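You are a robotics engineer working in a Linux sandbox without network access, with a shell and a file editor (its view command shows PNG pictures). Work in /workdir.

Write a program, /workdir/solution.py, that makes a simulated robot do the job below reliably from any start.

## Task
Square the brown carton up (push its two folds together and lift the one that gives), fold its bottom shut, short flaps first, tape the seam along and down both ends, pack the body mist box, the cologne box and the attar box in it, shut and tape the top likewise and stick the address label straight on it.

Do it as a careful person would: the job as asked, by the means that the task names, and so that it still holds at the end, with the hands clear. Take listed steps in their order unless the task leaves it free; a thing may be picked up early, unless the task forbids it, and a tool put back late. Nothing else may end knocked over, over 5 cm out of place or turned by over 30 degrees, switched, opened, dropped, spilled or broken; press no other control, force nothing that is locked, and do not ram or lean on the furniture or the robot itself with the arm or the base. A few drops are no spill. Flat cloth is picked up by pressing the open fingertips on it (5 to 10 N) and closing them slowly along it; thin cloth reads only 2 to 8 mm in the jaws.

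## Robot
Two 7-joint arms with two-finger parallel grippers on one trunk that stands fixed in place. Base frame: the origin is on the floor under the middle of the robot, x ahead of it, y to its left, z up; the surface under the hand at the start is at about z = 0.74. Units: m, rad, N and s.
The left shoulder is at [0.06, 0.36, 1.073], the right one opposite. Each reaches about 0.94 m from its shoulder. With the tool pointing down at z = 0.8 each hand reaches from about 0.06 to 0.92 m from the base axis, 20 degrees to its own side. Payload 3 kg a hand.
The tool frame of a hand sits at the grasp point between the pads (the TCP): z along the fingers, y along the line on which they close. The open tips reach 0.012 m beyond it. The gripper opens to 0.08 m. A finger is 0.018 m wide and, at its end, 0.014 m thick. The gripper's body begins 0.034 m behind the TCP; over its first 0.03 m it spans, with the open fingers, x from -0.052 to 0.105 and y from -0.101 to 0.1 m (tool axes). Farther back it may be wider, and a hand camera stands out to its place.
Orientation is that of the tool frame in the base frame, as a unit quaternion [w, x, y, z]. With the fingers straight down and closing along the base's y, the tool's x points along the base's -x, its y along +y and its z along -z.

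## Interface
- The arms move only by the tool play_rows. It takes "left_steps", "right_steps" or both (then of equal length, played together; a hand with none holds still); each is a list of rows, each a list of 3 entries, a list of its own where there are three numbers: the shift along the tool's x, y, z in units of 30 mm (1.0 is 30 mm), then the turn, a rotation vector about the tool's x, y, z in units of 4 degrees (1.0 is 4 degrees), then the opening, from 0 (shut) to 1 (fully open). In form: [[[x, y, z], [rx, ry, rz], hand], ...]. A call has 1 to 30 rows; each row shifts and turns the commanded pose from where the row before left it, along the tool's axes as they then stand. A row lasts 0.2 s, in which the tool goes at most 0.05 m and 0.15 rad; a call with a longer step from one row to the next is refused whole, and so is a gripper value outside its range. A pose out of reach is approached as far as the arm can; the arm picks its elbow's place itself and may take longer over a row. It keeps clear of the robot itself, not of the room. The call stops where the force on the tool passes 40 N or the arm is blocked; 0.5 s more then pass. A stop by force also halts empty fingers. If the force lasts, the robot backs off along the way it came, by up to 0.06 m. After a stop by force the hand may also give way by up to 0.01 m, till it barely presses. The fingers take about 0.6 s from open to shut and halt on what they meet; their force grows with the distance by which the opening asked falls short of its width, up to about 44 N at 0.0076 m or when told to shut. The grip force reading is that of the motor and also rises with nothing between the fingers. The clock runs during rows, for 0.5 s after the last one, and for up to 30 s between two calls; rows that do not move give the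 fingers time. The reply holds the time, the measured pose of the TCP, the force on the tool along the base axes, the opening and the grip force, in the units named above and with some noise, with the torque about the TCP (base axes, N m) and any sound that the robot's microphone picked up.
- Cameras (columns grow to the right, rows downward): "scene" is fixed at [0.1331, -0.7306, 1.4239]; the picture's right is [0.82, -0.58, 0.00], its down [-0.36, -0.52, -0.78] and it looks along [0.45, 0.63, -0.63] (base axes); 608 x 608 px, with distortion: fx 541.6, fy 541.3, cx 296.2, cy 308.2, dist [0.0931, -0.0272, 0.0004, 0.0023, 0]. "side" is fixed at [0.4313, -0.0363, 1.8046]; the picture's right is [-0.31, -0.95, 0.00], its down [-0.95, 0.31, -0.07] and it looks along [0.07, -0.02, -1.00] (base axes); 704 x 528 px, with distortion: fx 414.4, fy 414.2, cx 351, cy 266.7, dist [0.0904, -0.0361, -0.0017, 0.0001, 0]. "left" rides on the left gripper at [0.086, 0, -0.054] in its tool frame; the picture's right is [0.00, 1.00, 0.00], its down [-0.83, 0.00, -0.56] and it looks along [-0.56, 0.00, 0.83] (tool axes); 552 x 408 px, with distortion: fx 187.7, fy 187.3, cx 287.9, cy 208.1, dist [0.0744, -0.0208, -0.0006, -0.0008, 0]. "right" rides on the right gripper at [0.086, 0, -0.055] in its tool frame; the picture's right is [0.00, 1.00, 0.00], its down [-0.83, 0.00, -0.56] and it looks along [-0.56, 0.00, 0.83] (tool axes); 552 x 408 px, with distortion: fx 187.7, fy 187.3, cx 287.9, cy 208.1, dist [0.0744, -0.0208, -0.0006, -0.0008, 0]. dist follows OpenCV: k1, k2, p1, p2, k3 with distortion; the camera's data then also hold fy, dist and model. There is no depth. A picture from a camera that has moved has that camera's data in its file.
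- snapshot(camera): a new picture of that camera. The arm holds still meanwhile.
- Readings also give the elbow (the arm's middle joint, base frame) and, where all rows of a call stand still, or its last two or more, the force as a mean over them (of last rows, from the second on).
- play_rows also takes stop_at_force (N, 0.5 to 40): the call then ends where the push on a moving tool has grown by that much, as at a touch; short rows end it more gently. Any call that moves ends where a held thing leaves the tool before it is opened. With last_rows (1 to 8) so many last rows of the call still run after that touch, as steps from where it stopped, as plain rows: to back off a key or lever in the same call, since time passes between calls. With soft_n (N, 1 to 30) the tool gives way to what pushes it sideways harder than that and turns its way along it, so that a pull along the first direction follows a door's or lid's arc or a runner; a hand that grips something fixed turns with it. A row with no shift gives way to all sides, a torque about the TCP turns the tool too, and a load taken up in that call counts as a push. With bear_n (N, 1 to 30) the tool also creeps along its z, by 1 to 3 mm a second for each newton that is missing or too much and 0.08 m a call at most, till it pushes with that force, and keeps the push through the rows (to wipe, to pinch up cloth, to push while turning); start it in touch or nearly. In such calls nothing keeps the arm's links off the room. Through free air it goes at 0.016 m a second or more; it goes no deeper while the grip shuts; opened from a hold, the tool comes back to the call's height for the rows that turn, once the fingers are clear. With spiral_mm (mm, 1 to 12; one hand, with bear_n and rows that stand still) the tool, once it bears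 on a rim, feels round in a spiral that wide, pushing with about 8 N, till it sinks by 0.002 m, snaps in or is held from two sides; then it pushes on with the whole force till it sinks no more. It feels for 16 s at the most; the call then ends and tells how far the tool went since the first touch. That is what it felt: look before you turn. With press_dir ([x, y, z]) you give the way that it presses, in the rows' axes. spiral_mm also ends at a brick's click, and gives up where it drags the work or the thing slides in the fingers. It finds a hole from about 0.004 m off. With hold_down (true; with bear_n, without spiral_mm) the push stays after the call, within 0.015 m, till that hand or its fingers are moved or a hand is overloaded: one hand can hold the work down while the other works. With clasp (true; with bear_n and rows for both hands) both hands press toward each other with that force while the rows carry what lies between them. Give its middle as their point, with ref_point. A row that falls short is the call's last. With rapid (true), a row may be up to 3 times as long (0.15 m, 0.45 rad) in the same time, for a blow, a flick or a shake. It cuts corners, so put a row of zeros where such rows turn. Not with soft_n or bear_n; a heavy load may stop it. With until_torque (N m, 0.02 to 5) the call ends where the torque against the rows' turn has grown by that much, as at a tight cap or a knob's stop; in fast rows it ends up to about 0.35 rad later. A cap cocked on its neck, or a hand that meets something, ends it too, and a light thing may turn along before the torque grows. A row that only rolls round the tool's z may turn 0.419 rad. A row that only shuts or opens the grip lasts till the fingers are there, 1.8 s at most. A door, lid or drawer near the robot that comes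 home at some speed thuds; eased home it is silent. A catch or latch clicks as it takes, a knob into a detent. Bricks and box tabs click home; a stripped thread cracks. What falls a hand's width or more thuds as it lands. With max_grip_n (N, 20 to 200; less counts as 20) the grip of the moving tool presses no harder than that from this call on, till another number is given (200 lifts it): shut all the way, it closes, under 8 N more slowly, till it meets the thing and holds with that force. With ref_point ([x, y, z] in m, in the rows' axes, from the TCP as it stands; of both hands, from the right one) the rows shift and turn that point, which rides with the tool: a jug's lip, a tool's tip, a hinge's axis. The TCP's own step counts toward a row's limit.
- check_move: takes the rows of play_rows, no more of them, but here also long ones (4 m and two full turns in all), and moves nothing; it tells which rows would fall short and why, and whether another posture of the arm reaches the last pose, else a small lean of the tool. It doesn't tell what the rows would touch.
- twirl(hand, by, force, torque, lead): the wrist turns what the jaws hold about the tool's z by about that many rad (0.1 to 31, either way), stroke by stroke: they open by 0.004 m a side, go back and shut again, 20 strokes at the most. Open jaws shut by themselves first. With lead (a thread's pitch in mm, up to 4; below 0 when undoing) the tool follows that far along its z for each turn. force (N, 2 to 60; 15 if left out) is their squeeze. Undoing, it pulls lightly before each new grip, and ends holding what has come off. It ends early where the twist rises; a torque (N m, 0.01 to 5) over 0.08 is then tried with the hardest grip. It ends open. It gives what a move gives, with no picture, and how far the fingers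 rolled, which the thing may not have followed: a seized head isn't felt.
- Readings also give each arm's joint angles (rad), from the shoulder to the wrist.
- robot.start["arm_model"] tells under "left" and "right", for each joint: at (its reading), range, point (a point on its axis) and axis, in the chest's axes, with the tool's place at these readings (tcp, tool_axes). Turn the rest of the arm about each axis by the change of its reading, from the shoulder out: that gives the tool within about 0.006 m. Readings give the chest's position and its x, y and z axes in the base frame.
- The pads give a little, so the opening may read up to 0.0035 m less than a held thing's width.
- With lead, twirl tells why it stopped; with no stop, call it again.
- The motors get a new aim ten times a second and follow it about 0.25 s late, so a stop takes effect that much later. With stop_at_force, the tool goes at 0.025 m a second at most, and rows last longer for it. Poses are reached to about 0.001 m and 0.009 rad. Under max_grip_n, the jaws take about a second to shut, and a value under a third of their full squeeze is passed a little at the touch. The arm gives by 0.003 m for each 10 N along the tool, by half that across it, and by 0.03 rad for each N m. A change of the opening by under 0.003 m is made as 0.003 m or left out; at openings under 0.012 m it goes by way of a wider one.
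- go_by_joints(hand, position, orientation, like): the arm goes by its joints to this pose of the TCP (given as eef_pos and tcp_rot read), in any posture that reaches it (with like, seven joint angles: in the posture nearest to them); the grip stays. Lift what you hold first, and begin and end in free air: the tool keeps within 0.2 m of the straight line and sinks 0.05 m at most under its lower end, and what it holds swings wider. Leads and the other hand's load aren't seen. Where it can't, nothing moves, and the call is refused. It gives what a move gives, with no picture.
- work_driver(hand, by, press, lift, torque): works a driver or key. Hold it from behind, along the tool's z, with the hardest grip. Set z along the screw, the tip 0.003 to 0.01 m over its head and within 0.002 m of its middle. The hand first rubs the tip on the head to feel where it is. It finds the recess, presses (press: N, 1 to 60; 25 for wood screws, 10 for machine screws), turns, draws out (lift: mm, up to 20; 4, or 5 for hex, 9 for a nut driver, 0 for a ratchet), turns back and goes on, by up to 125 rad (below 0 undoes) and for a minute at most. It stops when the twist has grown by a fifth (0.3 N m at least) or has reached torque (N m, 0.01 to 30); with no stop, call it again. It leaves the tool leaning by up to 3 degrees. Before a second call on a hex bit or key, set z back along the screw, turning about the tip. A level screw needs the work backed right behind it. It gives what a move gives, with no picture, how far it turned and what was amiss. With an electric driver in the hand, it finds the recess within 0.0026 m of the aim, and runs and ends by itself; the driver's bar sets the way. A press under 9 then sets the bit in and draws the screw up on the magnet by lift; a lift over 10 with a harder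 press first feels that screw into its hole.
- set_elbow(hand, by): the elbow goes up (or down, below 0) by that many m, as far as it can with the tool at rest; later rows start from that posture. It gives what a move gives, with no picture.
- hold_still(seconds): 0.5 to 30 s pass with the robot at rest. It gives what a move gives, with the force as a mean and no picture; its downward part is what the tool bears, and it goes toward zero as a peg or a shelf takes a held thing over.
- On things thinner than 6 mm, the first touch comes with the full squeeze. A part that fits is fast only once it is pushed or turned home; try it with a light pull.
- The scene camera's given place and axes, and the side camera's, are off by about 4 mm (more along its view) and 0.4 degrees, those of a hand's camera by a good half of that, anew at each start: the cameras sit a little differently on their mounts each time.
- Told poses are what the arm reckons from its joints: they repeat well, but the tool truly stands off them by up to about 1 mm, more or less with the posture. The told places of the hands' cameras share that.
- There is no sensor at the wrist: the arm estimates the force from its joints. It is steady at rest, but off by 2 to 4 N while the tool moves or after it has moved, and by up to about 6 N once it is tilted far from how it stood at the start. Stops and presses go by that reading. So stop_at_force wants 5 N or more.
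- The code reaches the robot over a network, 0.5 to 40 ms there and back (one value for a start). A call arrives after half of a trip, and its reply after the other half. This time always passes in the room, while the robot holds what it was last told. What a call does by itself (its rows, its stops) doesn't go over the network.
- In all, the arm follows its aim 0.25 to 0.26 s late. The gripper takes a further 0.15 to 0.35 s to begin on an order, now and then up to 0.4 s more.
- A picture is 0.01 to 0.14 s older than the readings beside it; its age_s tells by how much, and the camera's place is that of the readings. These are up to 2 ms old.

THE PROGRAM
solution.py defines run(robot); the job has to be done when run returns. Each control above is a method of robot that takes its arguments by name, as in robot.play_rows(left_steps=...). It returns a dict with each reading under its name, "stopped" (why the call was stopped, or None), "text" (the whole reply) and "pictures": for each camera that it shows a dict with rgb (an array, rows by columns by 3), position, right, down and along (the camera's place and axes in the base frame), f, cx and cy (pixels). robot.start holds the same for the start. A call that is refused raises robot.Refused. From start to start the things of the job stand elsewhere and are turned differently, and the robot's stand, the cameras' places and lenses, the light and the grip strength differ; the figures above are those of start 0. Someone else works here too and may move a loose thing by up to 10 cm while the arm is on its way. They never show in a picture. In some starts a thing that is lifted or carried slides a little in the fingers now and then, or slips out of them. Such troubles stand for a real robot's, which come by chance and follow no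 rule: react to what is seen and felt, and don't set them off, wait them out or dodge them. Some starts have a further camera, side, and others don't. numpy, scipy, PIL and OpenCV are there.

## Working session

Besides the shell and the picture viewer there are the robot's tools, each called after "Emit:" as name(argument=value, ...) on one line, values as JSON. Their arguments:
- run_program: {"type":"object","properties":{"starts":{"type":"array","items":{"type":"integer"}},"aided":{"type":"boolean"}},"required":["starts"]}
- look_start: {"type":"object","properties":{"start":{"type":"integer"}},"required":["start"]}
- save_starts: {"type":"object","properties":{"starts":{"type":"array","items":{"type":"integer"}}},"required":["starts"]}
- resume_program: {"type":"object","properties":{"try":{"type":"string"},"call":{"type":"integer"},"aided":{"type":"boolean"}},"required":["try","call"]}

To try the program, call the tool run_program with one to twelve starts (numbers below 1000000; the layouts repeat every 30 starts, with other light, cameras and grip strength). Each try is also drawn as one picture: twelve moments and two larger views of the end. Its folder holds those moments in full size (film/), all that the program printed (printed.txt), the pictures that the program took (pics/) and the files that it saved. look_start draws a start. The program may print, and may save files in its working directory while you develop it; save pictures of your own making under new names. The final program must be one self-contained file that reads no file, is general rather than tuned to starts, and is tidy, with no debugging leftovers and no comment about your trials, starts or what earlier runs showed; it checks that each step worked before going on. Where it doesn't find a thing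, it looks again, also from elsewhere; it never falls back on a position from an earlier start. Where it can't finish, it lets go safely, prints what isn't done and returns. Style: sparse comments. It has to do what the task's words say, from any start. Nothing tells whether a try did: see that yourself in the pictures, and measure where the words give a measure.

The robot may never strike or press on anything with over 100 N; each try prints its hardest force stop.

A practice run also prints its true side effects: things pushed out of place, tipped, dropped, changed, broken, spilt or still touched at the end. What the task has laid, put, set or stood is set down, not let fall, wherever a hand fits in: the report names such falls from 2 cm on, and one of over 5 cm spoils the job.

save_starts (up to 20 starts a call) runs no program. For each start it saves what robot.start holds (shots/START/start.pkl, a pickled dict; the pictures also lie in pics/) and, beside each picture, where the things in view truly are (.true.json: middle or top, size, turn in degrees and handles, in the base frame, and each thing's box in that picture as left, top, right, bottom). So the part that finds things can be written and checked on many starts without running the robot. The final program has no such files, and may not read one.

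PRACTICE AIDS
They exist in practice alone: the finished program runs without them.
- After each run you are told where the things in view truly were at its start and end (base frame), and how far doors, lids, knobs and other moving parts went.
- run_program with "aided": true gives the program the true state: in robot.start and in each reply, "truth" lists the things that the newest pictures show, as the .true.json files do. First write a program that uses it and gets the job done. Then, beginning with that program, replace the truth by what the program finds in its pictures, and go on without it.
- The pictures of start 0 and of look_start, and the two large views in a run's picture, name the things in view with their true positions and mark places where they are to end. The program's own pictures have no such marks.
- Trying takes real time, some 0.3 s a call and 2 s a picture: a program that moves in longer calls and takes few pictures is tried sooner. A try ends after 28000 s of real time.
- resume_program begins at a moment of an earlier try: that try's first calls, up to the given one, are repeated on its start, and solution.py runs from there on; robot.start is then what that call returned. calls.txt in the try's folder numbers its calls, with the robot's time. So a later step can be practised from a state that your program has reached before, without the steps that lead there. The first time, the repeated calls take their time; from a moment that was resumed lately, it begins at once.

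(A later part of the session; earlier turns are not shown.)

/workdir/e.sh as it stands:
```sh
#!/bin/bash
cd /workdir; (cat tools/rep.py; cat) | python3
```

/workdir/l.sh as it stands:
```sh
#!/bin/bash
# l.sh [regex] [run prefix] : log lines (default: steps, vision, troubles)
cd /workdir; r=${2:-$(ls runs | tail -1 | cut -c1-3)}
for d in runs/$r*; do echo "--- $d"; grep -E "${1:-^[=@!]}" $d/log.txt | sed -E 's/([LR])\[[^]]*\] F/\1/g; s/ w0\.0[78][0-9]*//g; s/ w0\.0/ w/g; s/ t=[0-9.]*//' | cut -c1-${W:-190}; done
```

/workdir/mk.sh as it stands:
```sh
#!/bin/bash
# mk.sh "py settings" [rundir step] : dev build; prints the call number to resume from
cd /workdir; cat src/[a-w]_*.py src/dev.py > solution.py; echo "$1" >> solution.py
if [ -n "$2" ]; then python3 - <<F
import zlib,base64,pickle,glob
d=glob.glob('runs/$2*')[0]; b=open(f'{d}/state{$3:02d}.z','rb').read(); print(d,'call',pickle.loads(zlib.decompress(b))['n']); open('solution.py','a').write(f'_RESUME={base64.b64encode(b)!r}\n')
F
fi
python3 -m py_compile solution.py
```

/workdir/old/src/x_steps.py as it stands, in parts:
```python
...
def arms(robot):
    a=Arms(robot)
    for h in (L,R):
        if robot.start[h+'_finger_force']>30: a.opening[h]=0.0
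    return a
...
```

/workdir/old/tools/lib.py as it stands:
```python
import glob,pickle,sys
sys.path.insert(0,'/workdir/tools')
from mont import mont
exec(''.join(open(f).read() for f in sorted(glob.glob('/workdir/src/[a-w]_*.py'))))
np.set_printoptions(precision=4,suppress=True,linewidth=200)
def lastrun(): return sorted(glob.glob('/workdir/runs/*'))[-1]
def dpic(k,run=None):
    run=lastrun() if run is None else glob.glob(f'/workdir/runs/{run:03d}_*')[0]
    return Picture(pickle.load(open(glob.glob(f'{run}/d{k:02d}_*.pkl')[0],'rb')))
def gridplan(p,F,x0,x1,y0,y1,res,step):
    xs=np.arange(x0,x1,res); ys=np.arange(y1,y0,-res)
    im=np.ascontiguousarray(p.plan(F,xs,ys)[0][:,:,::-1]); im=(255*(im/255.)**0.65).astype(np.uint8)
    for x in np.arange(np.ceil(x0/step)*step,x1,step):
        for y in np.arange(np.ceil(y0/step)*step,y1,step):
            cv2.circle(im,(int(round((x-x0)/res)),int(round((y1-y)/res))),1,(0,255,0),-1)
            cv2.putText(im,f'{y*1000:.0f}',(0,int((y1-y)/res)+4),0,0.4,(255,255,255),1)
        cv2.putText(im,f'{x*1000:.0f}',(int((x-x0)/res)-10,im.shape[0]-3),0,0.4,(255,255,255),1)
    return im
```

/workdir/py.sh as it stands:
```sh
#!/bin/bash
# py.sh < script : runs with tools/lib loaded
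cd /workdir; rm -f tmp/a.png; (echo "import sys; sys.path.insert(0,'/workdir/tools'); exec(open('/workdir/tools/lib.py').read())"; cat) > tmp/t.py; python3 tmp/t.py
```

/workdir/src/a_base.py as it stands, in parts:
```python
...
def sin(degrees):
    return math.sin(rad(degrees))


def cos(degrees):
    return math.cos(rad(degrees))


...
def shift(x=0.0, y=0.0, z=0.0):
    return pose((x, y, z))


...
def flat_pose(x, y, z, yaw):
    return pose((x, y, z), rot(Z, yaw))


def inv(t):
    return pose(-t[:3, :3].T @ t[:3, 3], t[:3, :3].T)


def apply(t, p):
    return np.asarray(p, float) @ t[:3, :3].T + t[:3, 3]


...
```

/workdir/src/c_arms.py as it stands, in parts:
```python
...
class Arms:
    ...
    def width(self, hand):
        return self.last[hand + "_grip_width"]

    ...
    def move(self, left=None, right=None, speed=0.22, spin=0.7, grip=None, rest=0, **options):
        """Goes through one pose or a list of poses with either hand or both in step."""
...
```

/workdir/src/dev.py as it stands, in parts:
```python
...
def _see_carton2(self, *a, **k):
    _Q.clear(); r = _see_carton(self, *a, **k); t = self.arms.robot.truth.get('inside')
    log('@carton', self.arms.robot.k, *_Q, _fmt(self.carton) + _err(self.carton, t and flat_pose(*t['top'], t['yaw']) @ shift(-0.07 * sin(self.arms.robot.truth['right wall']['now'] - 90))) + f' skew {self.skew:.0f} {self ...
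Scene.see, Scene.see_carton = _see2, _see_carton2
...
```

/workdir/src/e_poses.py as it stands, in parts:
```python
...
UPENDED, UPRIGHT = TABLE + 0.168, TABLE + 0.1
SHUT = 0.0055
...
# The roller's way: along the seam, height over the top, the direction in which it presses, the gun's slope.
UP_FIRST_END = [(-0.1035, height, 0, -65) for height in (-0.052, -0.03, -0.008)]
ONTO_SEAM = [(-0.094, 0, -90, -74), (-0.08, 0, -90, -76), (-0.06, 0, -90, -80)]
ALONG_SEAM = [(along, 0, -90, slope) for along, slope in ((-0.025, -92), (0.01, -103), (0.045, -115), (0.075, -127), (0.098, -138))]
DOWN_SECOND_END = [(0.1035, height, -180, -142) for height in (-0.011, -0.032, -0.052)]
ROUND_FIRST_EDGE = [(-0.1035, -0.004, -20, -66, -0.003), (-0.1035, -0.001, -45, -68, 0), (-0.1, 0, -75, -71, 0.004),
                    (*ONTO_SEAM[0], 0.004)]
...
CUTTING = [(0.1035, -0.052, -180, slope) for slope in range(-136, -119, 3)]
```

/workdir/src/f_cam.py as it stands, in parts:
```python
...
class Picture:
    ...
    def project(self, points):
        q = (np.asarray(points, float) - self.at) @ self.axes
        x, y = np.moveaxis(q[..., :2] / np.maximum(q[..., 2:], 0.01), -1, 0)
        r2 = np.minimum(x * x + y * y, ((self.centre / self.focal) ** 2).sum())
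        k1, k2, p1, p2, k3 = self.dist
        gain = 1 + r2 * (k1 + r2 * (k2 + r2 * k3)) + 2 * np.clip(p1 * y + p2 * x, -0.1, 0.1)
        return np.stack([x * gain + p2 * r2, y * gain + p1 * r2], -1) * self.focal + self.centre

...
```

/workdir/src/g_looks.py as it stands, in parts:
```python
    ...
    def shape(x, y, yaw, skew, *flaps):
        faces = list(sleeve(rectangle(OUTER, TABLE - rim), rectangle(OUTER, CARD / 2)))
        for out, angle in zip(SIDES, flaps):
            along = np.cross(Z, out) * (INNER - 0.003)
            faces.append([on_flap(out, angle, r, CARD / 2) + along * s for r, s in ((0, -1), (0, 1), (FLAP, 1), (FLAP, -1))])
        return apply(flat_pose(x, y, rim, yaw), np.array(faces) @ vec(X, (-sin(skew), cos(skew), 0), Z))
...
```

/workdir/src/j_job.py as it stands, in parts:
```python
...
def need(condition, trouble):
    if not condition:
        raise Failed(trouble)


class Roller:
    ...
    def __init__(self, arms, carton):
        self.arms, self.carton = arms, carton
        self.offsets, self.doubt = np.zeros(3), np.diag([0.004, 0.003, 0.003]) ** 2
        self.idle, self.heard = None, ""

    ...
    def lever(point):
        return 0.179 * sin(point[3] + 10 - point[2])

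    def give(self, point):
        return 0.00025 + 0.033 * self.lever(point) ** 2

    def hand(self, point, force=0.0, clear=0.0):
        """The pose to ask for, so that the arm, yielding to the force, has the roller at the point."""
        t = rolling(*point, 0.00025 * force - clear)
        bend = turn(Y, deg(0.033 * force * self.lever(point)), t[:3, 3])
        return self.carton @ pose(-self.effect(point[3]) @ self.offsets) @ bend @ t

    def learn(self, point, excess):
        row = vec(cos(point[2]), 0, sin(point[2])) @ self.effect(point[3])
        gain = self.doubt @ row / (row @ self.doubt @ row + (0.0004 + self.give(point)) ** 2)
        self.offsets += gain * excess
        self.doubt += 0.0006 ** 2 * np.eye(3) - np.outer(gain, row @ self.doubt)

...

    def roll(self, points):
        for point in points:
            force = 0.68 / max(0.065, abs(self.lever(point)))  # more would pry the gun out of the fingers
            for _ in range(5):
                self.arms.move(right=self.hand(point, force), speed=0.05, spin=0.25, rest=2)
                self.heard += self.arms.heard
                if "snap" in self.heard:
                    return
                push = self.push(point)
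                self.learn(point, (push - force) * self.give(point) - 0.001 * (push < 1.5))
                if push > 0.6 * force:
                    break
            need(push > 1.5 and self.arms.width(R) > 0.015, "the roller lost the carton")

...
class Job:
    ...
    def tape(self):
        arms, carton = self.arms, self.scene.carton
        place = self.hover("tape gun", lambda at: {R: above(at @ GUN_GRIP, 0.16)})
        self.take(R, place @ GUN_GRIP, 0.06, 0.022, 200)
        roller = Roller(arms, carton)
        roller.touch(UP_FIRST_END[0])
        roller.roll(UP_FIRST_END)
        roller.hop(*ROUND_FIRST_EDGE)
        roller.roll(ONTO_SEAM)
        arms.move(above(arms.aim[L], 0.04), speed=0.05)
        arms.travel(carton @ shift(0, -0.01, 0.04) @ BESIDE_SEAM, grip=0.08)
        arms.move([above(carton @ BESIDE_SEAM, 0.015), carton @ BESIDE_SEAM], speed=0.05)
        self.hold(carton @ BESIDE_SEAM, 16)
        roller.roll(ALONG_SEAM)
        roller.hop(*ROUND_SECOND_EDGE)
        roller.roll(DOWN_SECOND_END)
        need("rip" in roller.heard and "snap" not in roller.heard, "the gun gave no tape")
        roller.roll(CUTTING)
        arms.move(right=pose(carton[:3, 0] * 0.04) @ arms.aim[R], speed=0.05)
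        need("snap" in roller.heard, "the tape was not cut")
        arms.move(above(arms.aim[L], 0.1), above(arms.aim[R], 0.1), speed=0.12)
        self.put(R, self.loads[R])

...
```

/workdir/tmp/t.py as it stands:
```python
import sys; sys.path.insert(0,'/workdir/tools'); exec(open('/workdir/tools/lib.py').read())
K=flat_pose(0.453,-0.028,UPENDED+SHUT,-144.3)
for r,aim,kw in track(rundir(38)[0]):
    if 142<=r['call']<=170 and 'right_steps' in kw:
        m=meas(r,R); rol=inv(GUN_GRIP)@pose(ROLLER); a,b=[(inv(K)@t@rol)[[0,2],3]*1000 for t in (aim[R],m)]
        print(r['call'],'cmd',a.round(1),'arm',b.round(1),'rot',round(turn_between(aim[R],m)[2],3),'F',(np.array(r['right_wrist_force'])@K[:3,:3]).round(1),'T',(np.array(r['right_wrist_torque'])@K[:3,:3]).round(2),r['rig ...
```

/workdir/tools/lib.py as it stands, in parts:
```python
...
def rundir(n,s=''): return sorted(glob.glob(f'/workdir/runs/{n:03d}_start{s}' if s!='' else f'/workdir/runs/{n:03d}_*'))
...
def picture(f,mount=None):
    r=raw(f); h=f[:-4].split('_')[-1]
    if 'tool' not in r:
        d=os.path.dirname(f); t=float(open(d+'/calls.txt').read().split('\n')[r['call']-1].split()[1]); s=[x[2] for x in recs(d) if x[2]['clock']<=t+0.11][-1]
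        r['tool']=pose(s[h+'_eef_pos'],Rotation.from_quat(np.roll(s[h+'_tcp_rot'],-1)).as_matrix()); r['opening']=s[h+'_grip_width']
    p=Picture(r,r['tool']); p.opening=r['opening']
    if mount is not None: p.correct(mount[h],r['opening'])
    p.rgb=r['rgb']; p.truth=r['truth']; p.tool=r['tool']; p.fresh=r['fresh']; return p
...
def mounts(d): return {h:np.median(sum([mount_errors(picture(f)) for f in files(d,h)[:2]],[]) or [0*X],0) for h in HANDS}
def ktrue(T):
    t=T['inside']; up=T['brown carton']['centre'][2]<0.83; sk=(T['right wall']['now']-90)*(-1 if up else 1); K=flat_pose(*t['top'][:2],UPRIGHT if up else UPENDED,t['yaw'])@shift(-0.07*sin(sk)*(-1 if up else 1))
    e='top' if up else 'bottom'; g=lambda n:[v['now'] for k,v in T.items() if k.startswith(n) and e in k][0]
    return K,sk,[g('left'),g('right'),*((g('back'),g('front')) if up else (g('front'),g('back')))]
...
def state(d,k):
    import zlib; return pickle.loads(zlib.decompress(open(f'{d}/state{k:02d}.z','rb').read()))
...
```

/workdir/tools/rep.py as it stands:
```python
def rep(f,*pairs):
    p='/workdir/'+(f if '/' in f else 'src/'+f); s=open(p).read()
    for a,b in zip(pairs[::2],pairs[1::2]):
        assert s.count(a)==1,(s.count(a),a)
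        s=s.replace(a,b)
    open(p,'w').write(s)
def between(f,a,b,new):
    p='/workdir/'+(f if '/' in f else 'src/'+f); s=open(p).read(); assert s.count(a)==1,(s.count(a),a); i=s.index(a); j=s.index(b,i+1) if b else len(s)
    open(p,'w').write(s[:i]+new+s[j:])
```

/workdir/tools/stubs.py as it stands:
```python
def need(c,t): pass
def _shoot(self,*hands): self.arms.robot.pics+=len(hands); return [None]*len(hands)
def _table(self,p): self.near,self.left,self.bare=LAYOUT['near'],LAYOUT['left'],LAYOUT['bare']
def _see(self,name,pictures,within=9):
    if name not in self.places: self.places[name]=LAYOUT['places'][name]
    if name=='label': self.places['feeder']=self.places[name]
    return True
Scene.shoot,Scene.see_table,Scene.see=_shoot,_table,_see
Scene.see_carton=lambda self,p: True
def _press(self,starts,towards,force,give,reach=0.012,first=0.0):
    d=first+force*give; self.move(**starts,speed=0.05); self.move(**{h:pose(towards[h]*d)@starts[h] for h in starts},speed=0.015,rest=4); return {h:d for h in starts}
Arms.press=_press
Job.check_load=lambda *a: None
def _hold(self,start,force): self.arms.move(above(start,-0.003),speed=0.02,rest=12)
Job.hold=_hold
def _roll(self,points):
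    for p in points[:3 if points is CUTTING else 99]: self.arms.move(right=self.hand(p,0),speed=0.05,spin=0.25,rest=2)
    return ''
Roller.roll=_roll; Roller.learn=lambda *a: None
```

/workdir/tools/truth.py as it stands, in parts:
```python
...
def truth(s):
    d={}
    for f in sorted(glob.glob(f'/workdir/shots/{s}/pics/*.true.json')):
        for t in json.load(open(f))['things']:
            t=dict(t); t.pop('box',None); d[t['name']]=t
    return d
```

View /workdir/tmp/a.png

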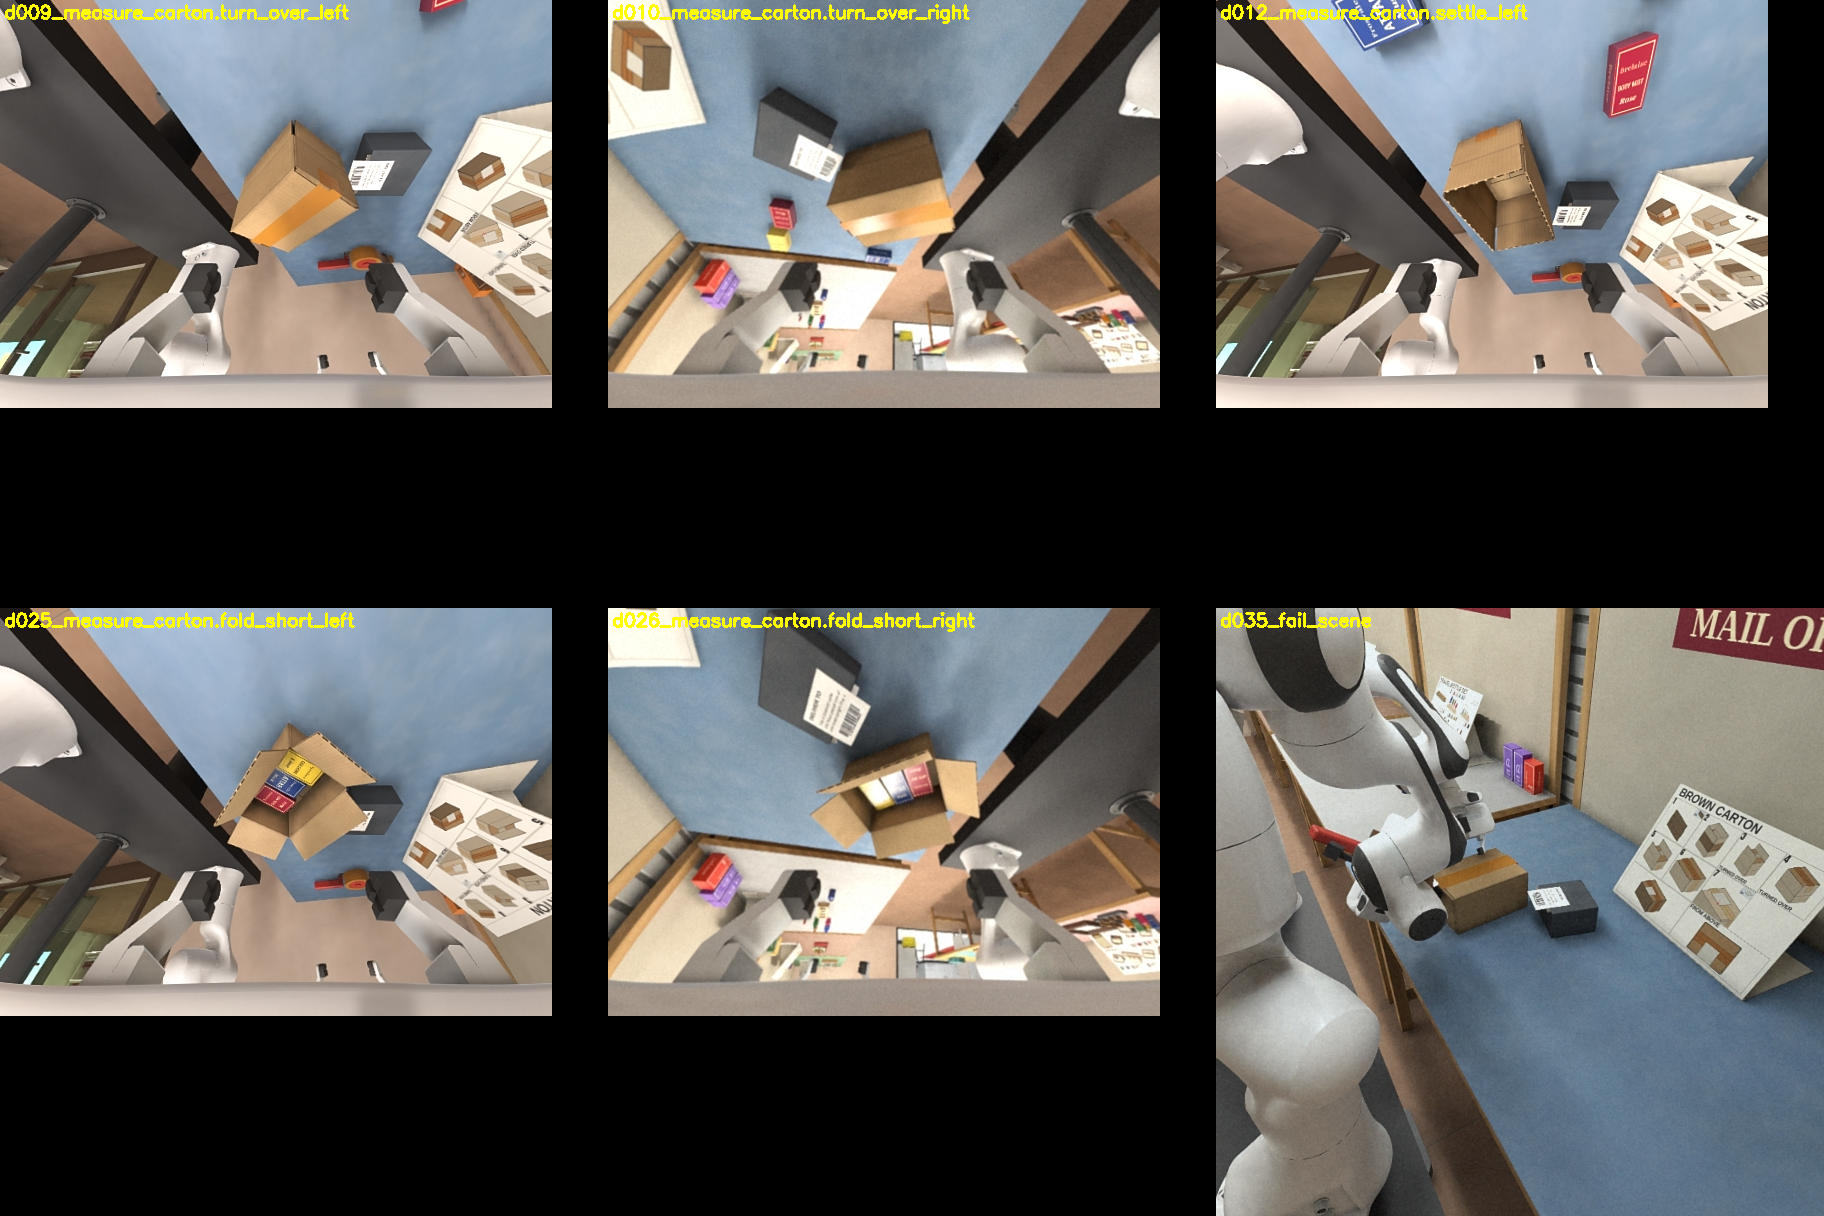

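```bash
cd /workdir && python3 - <<'E'
s=open('tools/lib.py').read()
a=s.index('def ktrue'); b=s.index("    e='top' if up")
s=s[:a]+'''def ktrue(T):
    t=T['brown carton']; up=t['centre'][2]<0.83; sk=(T['right wall']['now']-90); K=flat_pose(*t['centre'][:2],UPRIGHT if up else UPENDED,t['yaw'])@shift(-0.07*sin(sk),(0.00175+0.07*cos(sk))*(-1 if up else 1)); sk*=-1 if up else 1
'''+s[b:]+'''
def unfold(p,K,res=0.0008):
    """end wall, top, end wall in a row"""
    u=np.arange(-0.2035,0.2035,res); v=np.arange(0.08,-0.08,-res); U,V=np.meshgrid(u,v)
    P=np.stack([np.clip(U,-0.1035,0.1035),V,SHUT+0.0015-np.maximum(0,np.abs(U)-0.1035)],-1); q=p.project(apply(K,P)).astype(np.float32)
    im=cv2.remap(np.ascontiguousarray(p.rgb[:,:,::-1]),q[...,0],q[...,1],cv2.INTER_CUBIC); c=apply(inv(K),p.at)
    im[(np.abs(U)>0.1035)&(np.sign(U)*c[0]<0.11)]=0; return im
'''
open('tools/lib.py','w').write(s)
E
./e.sh <<'E'
rep('dev.py',"t = self.arms.robot.truth.get('inside')","t = self.arms.robot.truth.get('brown carton')","flat_pose(*t['top'], t['yaw']) @ shift(-0.07 * sin(self.arms.robot.truth['right wall']['now'] - 90))","flat_pose(*t['centre'], t['yaw']) @ shift(-0.07 * sin(self.arms.robot.truth['right wall']['now'] - 90), math.copysign(0.0717, t['centre'][2] - 0.83))")
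E
./py.sh <<'E'
d=rundir(40)[0]; m={h:np.median(v,0) for h,v in state(d,4)['scene']['mounts'].items()}; ims=[]
for k in (9,10,12,13,14,30,31,33):
    p=picture(glob.glob(f'{d}/d{k:03d}*.pkl')[0],m); ims.append(unfold(p,ktrue(p.truth)[0]))
cv2.imwrite('tmp/a.png',np.vstack([np.hstack(ims[i:i+2]) for i in (0,2,4,6)]))
E
grep -E "^#(14[4-9]|15[0-3]) " runs/040*/log.txt | sed -E 's/ t=.* w0/ w0/' | cut -c1-70
```

```text
#144 touch.tape w0.0221 | gun=[642,107,964]y-145t90
#145 touch.tape w0.0221 
#146 touch.tape w0.0221 | gun=[634,101,965]y-145t90
#147 touch.tape w0.0221 | gun=[632,100,964]y-145t90
#148 touch.tape w0.0221 
#149 roll.tape w0.0221 
#150 roll.tape w0.0221 | gun=[633,99,986]y-145t90
#151 roll.tape w0.0221 heard: rip | gun=[632,100,1008]y-145t90
#152 hop.tape w0.0221 | gun=[598,75,1050]y-144t90
#153 roll.tape w0.0221 heard: rip | gun=[598,75,1048]y-145t90
```

View /workdir/tmp/a.png

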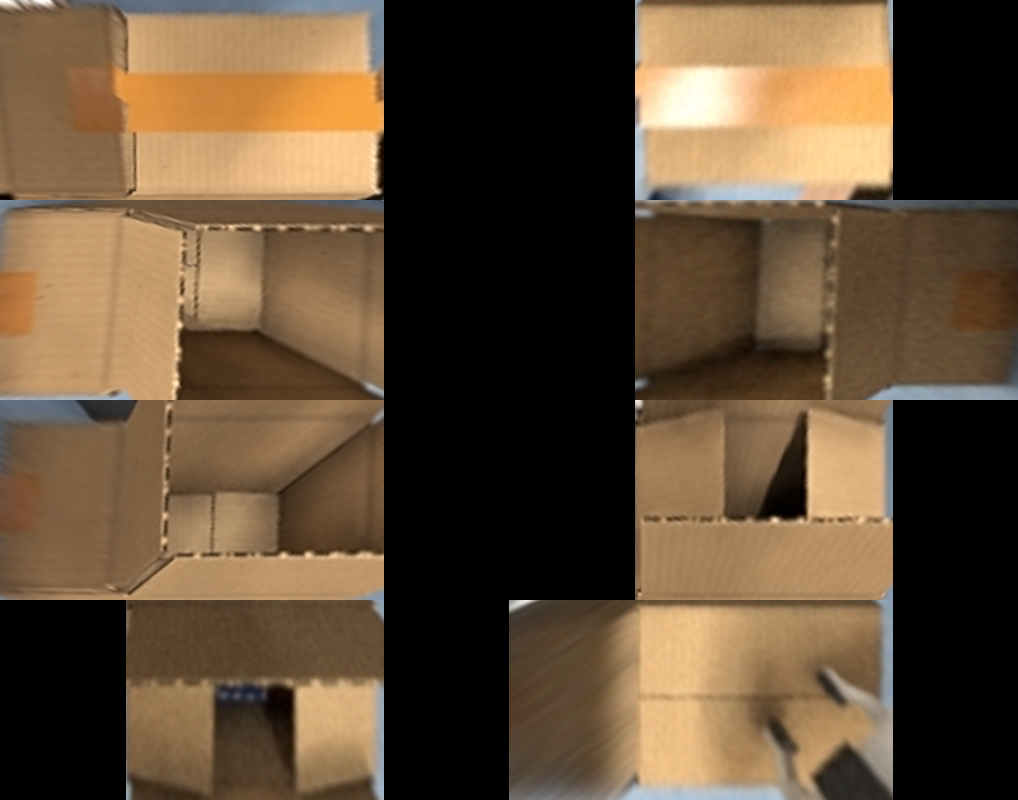

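```bash
cd /workdir
./mk.sh "_STRICT=True
def _exp(self, points):
    a=self.arms
    for i,f in enumerate((0.5,1.2,1.9,2.6,3.3,4,4.7,5.4)):
        p=(-0.1035,-0.045,0,-65)
        a.move(right=[self.hand(p,clear=0.004)]*3+[self.hand(p,f)],speed=0.01,rest=4); h=a.heard; pu=self.push(p); F=(self.idle-a.force(R))@self.carton[:3,0]
        a.move(right=[self.hand(p,clear=0.004),self.hand((-0.1035,-0.02,0,-65),clear=0.006)],speed=0.02,rest=2); h2=a.heard; Fz=(self.idle-a.force(R))[2]
        a.move(right=self.hand(p,clear=0.006),speed=0.03,rest=2)
        log('@exp',f,round(pu,1),round(F,1),h,'/',h2,round(Fz,1),'/',a.heard)
    a.robot.snapshot('right'); raise Failed('exp')
def _touch(self,point,force=4):
    self.arms.reach(right=self.hand(point, clear=0.025), level=self.carton[2, 3] + 0.24); self.arms.move(right=self.hand(point, clear=0.012), speed=0.05, rest=3); self.idle=self.arms.force(R); self.offsets[2]=-0.001
Roller.roll=_exp; Roller.touch=_touch" 040_start13 10
```

```text
runs/040_start13 call 296
```

Emit:
resume_program(try="040_start13", call=296, aided=true)

```text
start 13: the program ran to its end; ended at 758 s after 78 calls; force stops 0; side effects: wk carton back top is still touched; wk carton front top is still touched; wk gun is still touched; attar box was let fall 2 cm into its place; picture: runs/041_start13/film.png
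truly, at the start (base frame, m): brown carton middle [0.447, -0.113, 0.742], turned -93.0 degrees; body mist box middle [0.374, 0.104, 0.758], turned 26.0 degrees; brown carton inside top [0.402, -0.11, 0.813], turned -93.0 degrees; cologne box middle [0.481, 0.102, 0.758], turned 171.0 degrees; attar box middle [0.411, 0.231, 0.758], turned 61.0 degrees; address label middle [0.619, -0.047, 0.815], turned -107.0 degrees; brown carton back top flap middle [0.525, -0.257, 0.751], turned to 0.0 degrees (shut 90.0, open 0.0); brown carton back wall middle [0.439, -0.253, 0.751], turned to 178.0 degrees (shut 90.0, open 0.0); brown carton right top flap middle [0.52, -0.287, 0.744], turned to -0.0 degrees (shut 90.0, open 0.0); brown carton right wall middle [0.438, -0.283, 0.744], turned to 2.0 degrees (shut 90.0, open 0.0); brown carton front top flap middle [0.533, -0.118, 0.742], turned to 0.0 degrees (shut 90.0, open 0.0); brown carton left top flap middle [0.531, -0.087, 0.748], turned to 0.0 degrees (shut 90.0, open 0.0); brown carton left wall middle [0.448, -0.083, 0.748], turned to 2.0 degrees (shut 90.0, open 0.0); brown carton back bottom flap middle [0.353, -0.248, 0.751], turned to 0.0 degrees (shut 90.0, open 0.0); brown carton right bottom flap middle [0.355, -0.278, 0.744], turned to -0.0 degrees (shut 90.0, open 0.0); brown carton front bottom flap middle [0.361, -0.108, 0.742], turned to 0.0 degrees (shut 90.0, open 0.0)
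truly, at the end (base frame, m): brown carton middle [0.514, 0.028, 0.792], turned -176.0 degrees; cologne box middle [0.562, 0.108, 0.765], turned -171.0 degrees; attar box middle [0.505, 0.114, 0.761], turned -177.0 degrees; address label middle [0.619, -0.047, 0.815], turned -107.0 degrees; brown carton right top flap middle [0.443, 0.096, 0.839], turned to 90.0 degrees (shut 90.0, open 0.0); brown carton back top flap middle [0.507, 0.136, 0.843], turned to 90.3 degrees (shut 90.0, open 0.0); brown carton front top flap middle [0.511, 0.064, 0.843], turned to 90.3 degrees (shut 90.0, open 0.0); red tape gun middle [0.734, 0.115, 0.908], turned -177.0 degrees; brown carton right wall middle [0.407, 0.094, 0.792], turned to 89.9 degrees (shut 90.0, open 0.0); brown carton left top flap middle [0.575, 0.104, 0.839], turned to 90.0 degrees (shut 90.0, open 0.0); brown carton back wall middle [0.504, 0.172, 0.792], turned to 90.1 degrees (shut 90.0, open 0.0); brown carton right bottom flap middle [0.443, 0.096, 0.745], turned to 89.7 degrees (shut 90.0, open 0.0); brown carton back bottom flap middle [0.507, 0.136, 0.742], turned to 90.0 degrees (shut 90.0, open 0.0); brown carton front bottom flap middle [0.511, 0.064, 0.742], turned to 90.0 degrees (shut 90.0, open 0.0); brown carton left wall middle [0.611, 0.107, 0.792], turned to 89.9 degrees (shut 90.0, open 0.0); brown carton left bottom flap middle [0.575, 0.104, 0.745], turned to 89.7 degrees (shut 90.0, open 0.0)
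truly, parts that move: brown carton back top flap turns from 90 (shut) to 0 (open) degrees: 0 at the start, -78.6 to 90.3 on the way, 90.3 at the end; brown carton back wall turns from 90 (shut) to 0 (open) degrees: 178 at the start, 87.4 to 178 on the way, 90.1 at the end; brown carton right top flap turns from 90 (shut) to 0 (open) degrees: -0 at the start, -98.9 to 140.7 on the way, 90 at the end; brown carton right wall turns from 90 (shut) to 0 (open) degrees: 2 at the start, 2 to 92.6 on the way, 89.9 at the end; brown carton front top flap turns from 90 (shut) to 0 (open) degrees: 0 at the start, -80.7 to 90.3 on the way, 90.3 at the end; brown carton left top flap turns from 90 (shut) to 0 (open) degrees: 0 at the start, -98.2 to 140.7 on the way, 90 at the end; brown carton left wall turns from 90 (shut) to 0 (open) degrees: 2 at the start, 2 to 92.6 on the way, 89.9 at the end; brown carton back bottom flap turns from 90 (shut) to 0 (open) degrees: 0 at the start, 0 to 90.4 on the way, 90 at the end
Stopped at 10 shutting and taping the top Failed('exp')
```

```bash
cd /workdir && ./l.sh
```

```text
--- runs/041_start13
== 10 shutting and taping the top call 296 real 363
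@carton 2 s0.40 0.92 0.92 (0.483,0.087,-142) err -0,1,0.2 skew -0 [81, 79, 3, 1]
@carton 4 s0.44 0.93 0.92 (0.509,0.100,-177) err 1,0,-0.6 skew 1 [79, 78, -1, 1]
@carton 6 s0.52 0.68 0.70 (0.510,0.102,-177) err 1,2,-1.1 skew 2 [85, 97, 92, 90]
@see tape gun s0.92 0.90 (0.585,-0.521,-2) err 0,0,0.6
@exp 0.5 0.8 1.2  /  1.6 / 
@exp 1.2 2.0 3.3  /  0.5 / 
@exp 1.9 2.1 2.9  /  0.6 / 
@exp 2.6 3.2 4.0  /  0.9 / 
@exp 3.3 3.6 4.4 heard: rip /  1.7 / 
@exp 4 4.2 4.5  /  0.3 / 
@exp 4.7 4.7 4.7  /  0.5 / 
@exp 5.4 5.5 5.1  /  0.9 / 
!FAILED exp ['shut']
!STOP 10 KeyError(Failed('exp'))
```

```bash
cd /workdir
OMP_NUM_THREADS=1 UPTO=1 python3 tools/dry.py 2>&1 | grep == | sed -E 's/ t=.*cpu=[0-9]+//' | awk '{print $2,$4,$5,$7}' > tmp/r1.txt
./e.sh <<'E'
rep('e_poses.py','(-0.1035, height, 0, -65) for height in (-0.052, -0.03, -0.008)','(-0.1035, height, 0, -56) for height in (-0.054, -0.04, -0.024, -0.007)',
'(-0.094, 0, -90, -74)','(-0.0955, 0, -90, -72)','(0.098, -138)','(0.099, -138)','(-0.011, -0.032, -0.052)','(-0.009, -0.03, -0.052)',
'(-0.1035, -0.004, -20, -66, -0.003), (-0.1035, -0.001, -45, -68, 0), (-0.1, 0, -75, -71, 0.004)','(-0.1035, -0.004, -20, -58, -0.003), (-0.1035, -0.001, -45, -62, 0), (-0.1, 0, -75, -68, 0.004)')
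E
OMP_NUM_THREADS=1 UPTO=1 python3 tools/dry.py 2>&1 | grep == | sed -E 's/ t=.*cpu=[0-9]+//' | awk '{print $5,$7}' | paste tmp/r1.txt -
```

```text
0 0.27 b(0.44,0.01,-144)0.7 t(0.50,0.07,-184)1.0	b(0.42,0.01,-144)0.5 t(0.50,0.07,-184)1.0
1 0.27 b(0.44,0.01,-144)0.7 t(0.45,0.10,-168)0.8	b(0.42,0.01,-144)0.4 t(0.45,0.10,-168)0.7
2 0.23 b(0.37,-0.23,-112)0.6 t(0.44,0.10,-160)0.7	b(0.35,-0.23,-112)0.5 t(0.44,0.10,-168)0.7
3 0.22 b(0.37,-0.20,-112)0.6 t(0.44,0.10,-160)0.7	b(0.41,0.01,-144)0.4 t(0.43,0.10,-168)0.7
4 0.27 b(0.38,-0.23,-112)0.7 t(0.41,-0.26,-128)0.5	b(0.42,0.01,-144)0.4 t(0.43,0.10,-168)0.6
5 0.23 b(0.35,-0.17,-112)0.5 t(0.36,-0.23,-120)0.3	b(0.42,-0.02,-144)0.3 t(0.39,0.10,-160)0.1
6 0.32 b(0.49,-0.05,-152)0.7 t(0.55,0.04,-184)1.0	b(0.51,-0.20,-160)0.7 t(0.52,0.04,-184)1.0
7 0.23 b(0.37,-0.26,-112)0.7 t(0.47,0.10,-168)0.9	b(0.42,0.01,-144)0.5 t(0.46,0.10,-176)0.8
8 0.33 b(0.49,-0.08,-152)0.7 t(0.46,0.10,-168)0.9	b(0.47,-0.08,-152)0.5 t(0.45,0.10,-168)0.8
9 0.37 b(0.51,-0.05,-160)0.6 t(0.52,0.07,-184)1.0	b(0.50,-0.23,-160)0.6 t(0.50,0.07,-184)1.0
10 0.22 b(0.44,-0.02,-144)0.6 t(0.46,0.10,-168)0.9	b(0.47,-0.11,-152)0.5 t(0.45,0.10,-176)0.8
11 0.28 b(0.44,-0.02,-144)0.6 t(0.44,0.10,-160)0.7	b(0.47,-0.05,-152)0.5 t(0.43,0.10,-168)0.7
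12 0.22 b(0.37,-0.20,-112)0.6 t(0.46,0.10,-168)0.9	b(0.41,0.01,-144)0.4 t(0.45,0.10,-176)0.8
13 0.27 b(0.44,0.01,-144)0.7 t(0.50,0.10,-176)1.0	b(0.42,0.01,-144)0.4 t(0.50,0.10,-184)1.0
14 0.22 b(0.44,-0.02,-144)0.6 t(0.43,-0.26,-120)0.5	b(0.41,0.01,-144)0.4 t(0.40,-0.26,-120)0.4
15 0.22 b(0.37,-0.20,-112)0.6 t(0.44,0.10,-160)0.7	b(0.41,0.01,-144)0.4 t(0.43,0.10,-168)0.7
16 0.33 b(0.47,-0.02,-152)0.6 t(0.53,0.04,-184)1.0	b(0.47,-0.08,-152)0.5 t(0.53,0.04,-184)1.0
17 0.23 b(0.45,-0.02,-144)0.6 t(0.47,0.10,-168)0.9	b(0.42,0.01,-144)0.5 t(0.46,0.10,-176)0.8
18 0.22 b(0.37,-0.20,-112)0.6 t(0.44,0.10,-160)0.7	b(0.41,0.01,-144)0.4 t(0.39,0.10,-176)0.6
19 0.22 b(0.37,-0.26,-112)0.6 t(0.36,-0.26,-120)0.2	b(0.35,-0.20,-112)0.4 t(0.33,-0.23,-112)0.1
```

```bash
cd /workdir && ./e.sh <<'E'
rep('e_poses.py','(-0.1035, height, 0, -56)','(-0.1035, height, 0, -65)',
'(-0.1035, -0.004, -20, -58, -0.003), (-0.1035, -0.001, -45, -62, 0), (-0.1, 0, -75, -68, 0.004)','(-0.1035, -0.004, -20, -66, -0.003), (-0.1035, -0.001, -45, -68, 0), (-0.1, 0, -75, -70, 0.004)')
between('j_job.py','    def roll(self, points)','    def hop','''    def roll(self, points, twist=0.72):
        """twist is the torque that the fingers are to bear; not much more pries them open."""
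        for point in points:
            force = twist / max(0.07, abs(self.lever(point)))
            for _ in range(5):
                self.arms.move(right=self.hand(point, force), speed=0.04, spin=0.25, rest=2)
                if point in CUTTING and "snap" in self.arms.heard:
                    return True
                push, pried = self.push(point), max(0, self.arms.width(R) - self.width - 0.0002) / 0.017
                excess = (push - force) * self.give(point) + pried * abs(self.lever(point))
                self.learn(point, excess - 0.001 * (push < 1.5))
                if excess > -0.2 * force * self.give(point):
                    break
            need(push > 1.5 and self.arms.width(R) > 0.015, "the roller lost the carton")
        return False

''')
rep('j_job.py','self.idle, self.heard = None, ""','self.idle, self.width = None, arms.width(R)','roller.roll(UP_FIRST_END)','roller.roll(UP_FIRST_END, 1.0)',
'''        need("rip" in roller.heard and "snap" not in roller.heard, "the gun gave no tape")
        roller.roll(CUTTING)
''','''        cut = roller.roll(CUTTING)
''','need("snap" in roller.heard, ','need(cut, ')
E
./mk.sh "_STRICT=True; _PEEK=range(12)" 040_start13 10
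```

```text
runs/040_start13 call 296
```

Emit:
resume_program(try="040_start13", call=296, aided=true)

```text
start 13: the program ran to its end; ended at 833 s after 133 calls; force stops 0; side effects: attar box was let fall 2 cm into its place; picture: runs/042_start13/film.png
truly, at the start (base frame, m): brown carton middle [0.447, -0.113, 0.742], turned -93.0 degrees; body mist box middle [0.374, 0.104, 0.758], turned 26.0 degrees; brown carton inside top [0.402, -0.11, 0.813], turned -93.0 degrees; cologne box middle [0.481, 0.102, 0.758], turned 171.0 degrees; attar box middle [0.411, 0.231, 0.758], turned 61.0 degrees; address label middle [0.619, -0.047, 0.815], turned -107.0 degrees; brown carton back top flap middle [0.525, -0.257, 0.751], turned to 0.0 degrees (shut 90.0, open 0.0); brown carton back wall middle [0.439, -0.253, 0.751], turned to 178.0 degrees (shut 90.0, open 0.0); brown carton right top flap middle [0.52, -0.287, 0.744], turned to -0.0 degrees (shut 90.0, open 0.0); brown carton right wall middle [0.438, -0.283, 0.744], turned to 2.0 degrees (shut 90.0, open 0.0); brown carton front top flap middle [0.533, -0.118, 0.742], turned to 0.0 degrees (shut 90.0, open 0.0); brown carton left top flap middle [0.531, -0.087, 0.748], turned to 0.0 degrees (shut 90.0, open 0.0); brown carton left wall middle [0.448, -0.083, 0.748], turned to 2.0 degrees (shut 90.0, open 0.0); brown carton back bottom flap middle [0.353, -0.248, 0.751], turned to 0.0 degrees (shut 90.0, open 0.0); brown carton right bottom flap middle [0.355, -0.278, 0.744], turned to -0.0 degrees (shut 90.0, open 0.0); brown carton front bottom flap middle [0.361, -0.108, 0.742], turned to 0.0 degrees (shut 90.0, open 0.0)
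truly, at the end (base frame, m): brown carton middle [0.514, 0.029, 0.792], turned -176.0 degrees; brown carton inside top [0.509, 0.101, 0.748], turned -176.0 degrees; cologne box middle [0.563, 0.109, 0.765], turned -171.0 degrees; attar box middle [0.505, 0.115, 0.761], turned -177.0 degrees; address label middle [0.513, 0.068, 0.845], turned -87.0 degrees; brown carton back top flap middle [0.507, 0.137, 0.843], turned to 90.3 degrees (shut 90.0, open 0.0); brown carton back wall middle [0.505, 0.172, 0.792], turned to 90.1 degrees (shut 90.0, open 0.0); brown carton right top flap middle [0.443, 0.097, 0.839], turned to 90.0 degrees (shut 90.0, open 0.0); brown carton left top flap middle [0.575, 0.105, 0.839], turned to 90.0 degrees (shut 90.0, open 0.0); brown carton front top flap middle [0.512, 0.065, 0.843], turned to 90.3 degrees (shut 90.0, open 0.0); brown carton right wall middle [0.408, 0.095, 0.792], turned to 89.9 degrees (shut 90.0, open 0.0); brown carton left wall middle [0.611, 0.107, 0.792], turned to 89.9 degrees (shut 90.0, open 0.0); red tape gun middle [0.587, -0.52, 0.769], turned -2.0 degrees; brown carton left bottom flap middle [0.575, 0.105, 0.745], turned to 89.7 degrees (shut 90.0, open 0.0); brown carton front bottom flap middle [0.512, 0.065, 0.742], turned to 90.0 degrees (shut 90.0, open 0.0)
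truly, parts that move: brown carton back top flap turns from 90 (shut) to 0 (open) degrees: 0 at the start, 0 to 90.3 on the way, 90.3 at the end; brown carton back wall turns from 90 (shut) to 0 (open) degrees: 178 at the start, 90.1 to 178 on the way, 90.1 at the end; brown carton right top flap turns from 90 (shut) to 0 (open) degrees: -0 at the start, -0 to 95.5 on the way, 90 at the end; brown carton right wall turns from 90 (shut) to 0 (open) degrees: 2 at the start, 2 to 89.9 on the way, 89.9 at the end; brown carton front top flap turns from 90 (shut) to 0 (open) degrees: 0 at the start, 0 to 90.4 on the way, 90.3 at the end; brown carton left top flap turns from 90 (shut) to 0 (open) degrees: 0 at the start, 0 to 96.1 on the way, 90 at the end; brown carton left wall turns from 90 (shut) to 0 (open) degrees: 2 at the start, 2 to 89.9 on the way, 89.9 at the end; brown carton back bottom flap turns from 90 (shut) to 0 (open) degrees: 0 at the start, 0 to 0 on the way, 0 at the end
```

```bash
cd /workdir && ./l.sh; python3 tools/roll.py 042 352 392 | grep -v " L " | tr -d ','; ./l.sh '#.*label'
```

```text
--- runs/042_start13
== 10 shutting and taping the top call 296 real 0
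@carton 2 s0.40 0.92 0.92 (0.483,0.087,-142) err -0,1,0.2 skew -0 [81, 80, 3, 2]
@carton 4 s0.44 0.93 0.93 (0.509,0.100,-177) err 1,-1,-0.6 skew 1 [81, 79, -1, 1]
@carton 6 s0.51 0.69 0.71 (0.510,0.102,-177) err 1,1,-1.2 skew 2 [85, 90, 93, 89]
@see tape gun s0.92 0.92 (0.585,-0.521,-2) err -0,0,0.6
== 11 sticking the label on call 395 real 253
@carton 10 s0.55 0.94 0.95 (0.510,0.100,-176) err 1,-0,0.1 skew 1 [83, 83, 81, 80]
@see label s0.92 1.00 (0.619,-0.048,-107) err -0,-1,-0.1
@carton 13 s0.41 0.89 0.89 (0.510,0.100,-176) err 1,-0,-0.1 skew 1 [83, 82, 81, 79]
== done real 318
352 touc [-119 -54] lag [1.4 -0.2] F [0 -1 -4] 221 
353 roll [-119 -51] lag [4.4 0.9] F [-1 0 -3] 221 
354 roll [-119 -51] lag [5.6 1.1] F [-3 -1 -3] 221 
355 roll [-118 -38] lag [4.9 1.5] F [-1 -1 -4] 221 snap rip
356 roll [-118 -38] lag [5.5 1.4] F [-2 -1 -3] 221 
357 roll [-117 -22] lag [5.6 1.6] F [-2 -1 -4] 223 rip
358 roll [-116 -5] lag [4.9 1.8] F [-2 0 -5] 223 rip
359 roll [-116 -5] lag [5.5 1.5] F [-4 -1 -5] 223 
360 hop. [-93 20] lag [0.2 -0.7] F [4 -1 -4] 221 rip
361 roll [-94 17] lag [-3.1 -5.1] F [3 0 4] 221 
362 roll [-79 17] lag [-2.3 -5.1] F [2 -1 4] 221 rip
363 roll [-59 17] lag [-2.3 -5.2] F [2 -1 5] 221 rip
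372 roll [-23 17] lag [-1.9 -5.0] F [3 -1 8] 221 rip
373 roll [11 17] lag [1.8 -4.5] F [1 -1 7] 221 rip
374 roll [46 17] lag [3.4 -5.1] F [2 -1 7] 221 rip
375 roll [78 17] lag [3.1 -4.9] F [2 -1 6] 218 rip
376 roll [103 16] lag [1.9 -3.8] F [3 -2 4] 218 rip
377 hop. [127 -8] lag [-1.2 0.5] F [3 0 -3] 221 
378 roll [119 -6] lag [-2.6 1.5] F [7 -1 -2] 221 rip
379 roll [119 -7] lag [-4.0 2.5] F [8 0 -3] 221 
380 roll [119 -27] lag [-4.1 1.6] F [7 -2 -3] 221 rip
381 roll [119 -50] lag [-4.3 2.1] F [8 -1 -2] 221 rip snap rip
382 roll [118 -51] lag [-3.9 2.2] F [7 -1 -4] 221 
383 roll [118 -50] lag [-4.2 2.0] F [7 -1 -4] 221 
384 roll [117 -50] lag [-4.0 1.8] F [8 -2 -5] 221 
385 roll [118 -50] lag [-4.9 1.4] F [9 -1 -4] 221 snap
386 tape [152 -48] lag [0.1 -0.4] F [4 0 -3] 221 
387 tape [152 52] lag [0.6 -0.3] F [4 0 -6] 221 
--- runs/042_start13
#396 measure_carton.stick_label L[0,2,-3] R[-2,-1,0] 
#399 stick_label L[0,1,-4] 
#400 hover.stick_label R[-1,0,0] 
#401 hover.stick_label R[-1,0,0] 
#403 stick_label R[-1,0,-2] 
#404 stick_label R[-3,0,0] w399 
#405 stick_label R[-3,0,0] w399 
#406 stick_label R[-2,0,1] w399 
#407 stick_label R[-3,3,9] w004 | label=[620,-47,822]y-107t0
#408 stick_label R[-2,0,0] w002 | label=[612,-63,892]y-109t46
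#409 stick_label R[-2,0,-1] w002 | label=[612,-63,937]y-109t45
#410 stick_label L[0,2,-5] R[-3,1,0] w002 | label=[513,67,946]y-88t30
#411 stick_label L[0,3,-3] R[-4,0,1] w002 | label=[512,67,882]y-88t31
#412 stick_label R[-4,1,0] w002 | label=[513,70,857]y-88t19
#413 stick_label L[-1,1,-3] w3 
#414 stick_label L[-1,2,-1] w3 
#415 stick_label L[-1,0,1] w3 | label=[513,70,860]y-88t33
#416 stick_label L[-1,0,3] w3 | label=[513,70,860]y-88t35
#417 stick_label L[-1,0,3] w3 
#418 stick_label L[-1,-1,5] w302 | label=[513,70,860]y-88t37
#419 stick_label R[-4,0,0] w084 | label=[513,70,860]y-87t25
#420 stick_label R[-5,0,-1] w086 | label=[513,68,845]y-87t0
#421 stick_label L[-1,1,-3] w3 R[-3,1,0] w086 
#422 stick_label L[-1,1,-3] w3 R[-3,1,0] w086 
#423 stick_label L[0,0,-2] w3 R[0,0,-2] w086 
#424 stick_label/J R[0,0,-1] w086 
#425 measure_carton.stick_label L[-1,3,-3] R[-2,0,-1] 
```

```bash
cd /workdir && cp -r src bak/src_042 && ls runs/042*/film | tr '\n' ' '; ./py.sh <<'E'
d=rundir(42)[0]; m={h:np.median(v,0) for h,v in state(d,10)['scene']['mounts'].items()}; ims=[]
for k in (9,10,12,13):
    p=picture(glob.glob(f'{d}/d{k:03d}*.pkl')[0],m); ims.append(unfold(p,ktrue(p.truth)[0]))
f=cv2.imread(d+'/film.png'); print(f.shape); a=np.vstack([np.hstack(ims[i:i+2]) for i in (0,2)])
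f=f[-f.shape[0]*2//5:]; cv2.imwrite('tmp/a.png',np.vstack([np.pad(a,((0,0),(0,f.shape[1]-a.shape[1]),(0,0))),f]))
E
```

```text
00_597s.png 01_597s.png 02_629s.png 03_664s.png 04_700s.png 05_737s.png 06_737s.png 07_778s.png 08_778s.png 09_821s.png 10_831s.png 11_833s.png (1000, 1280, 3)
```

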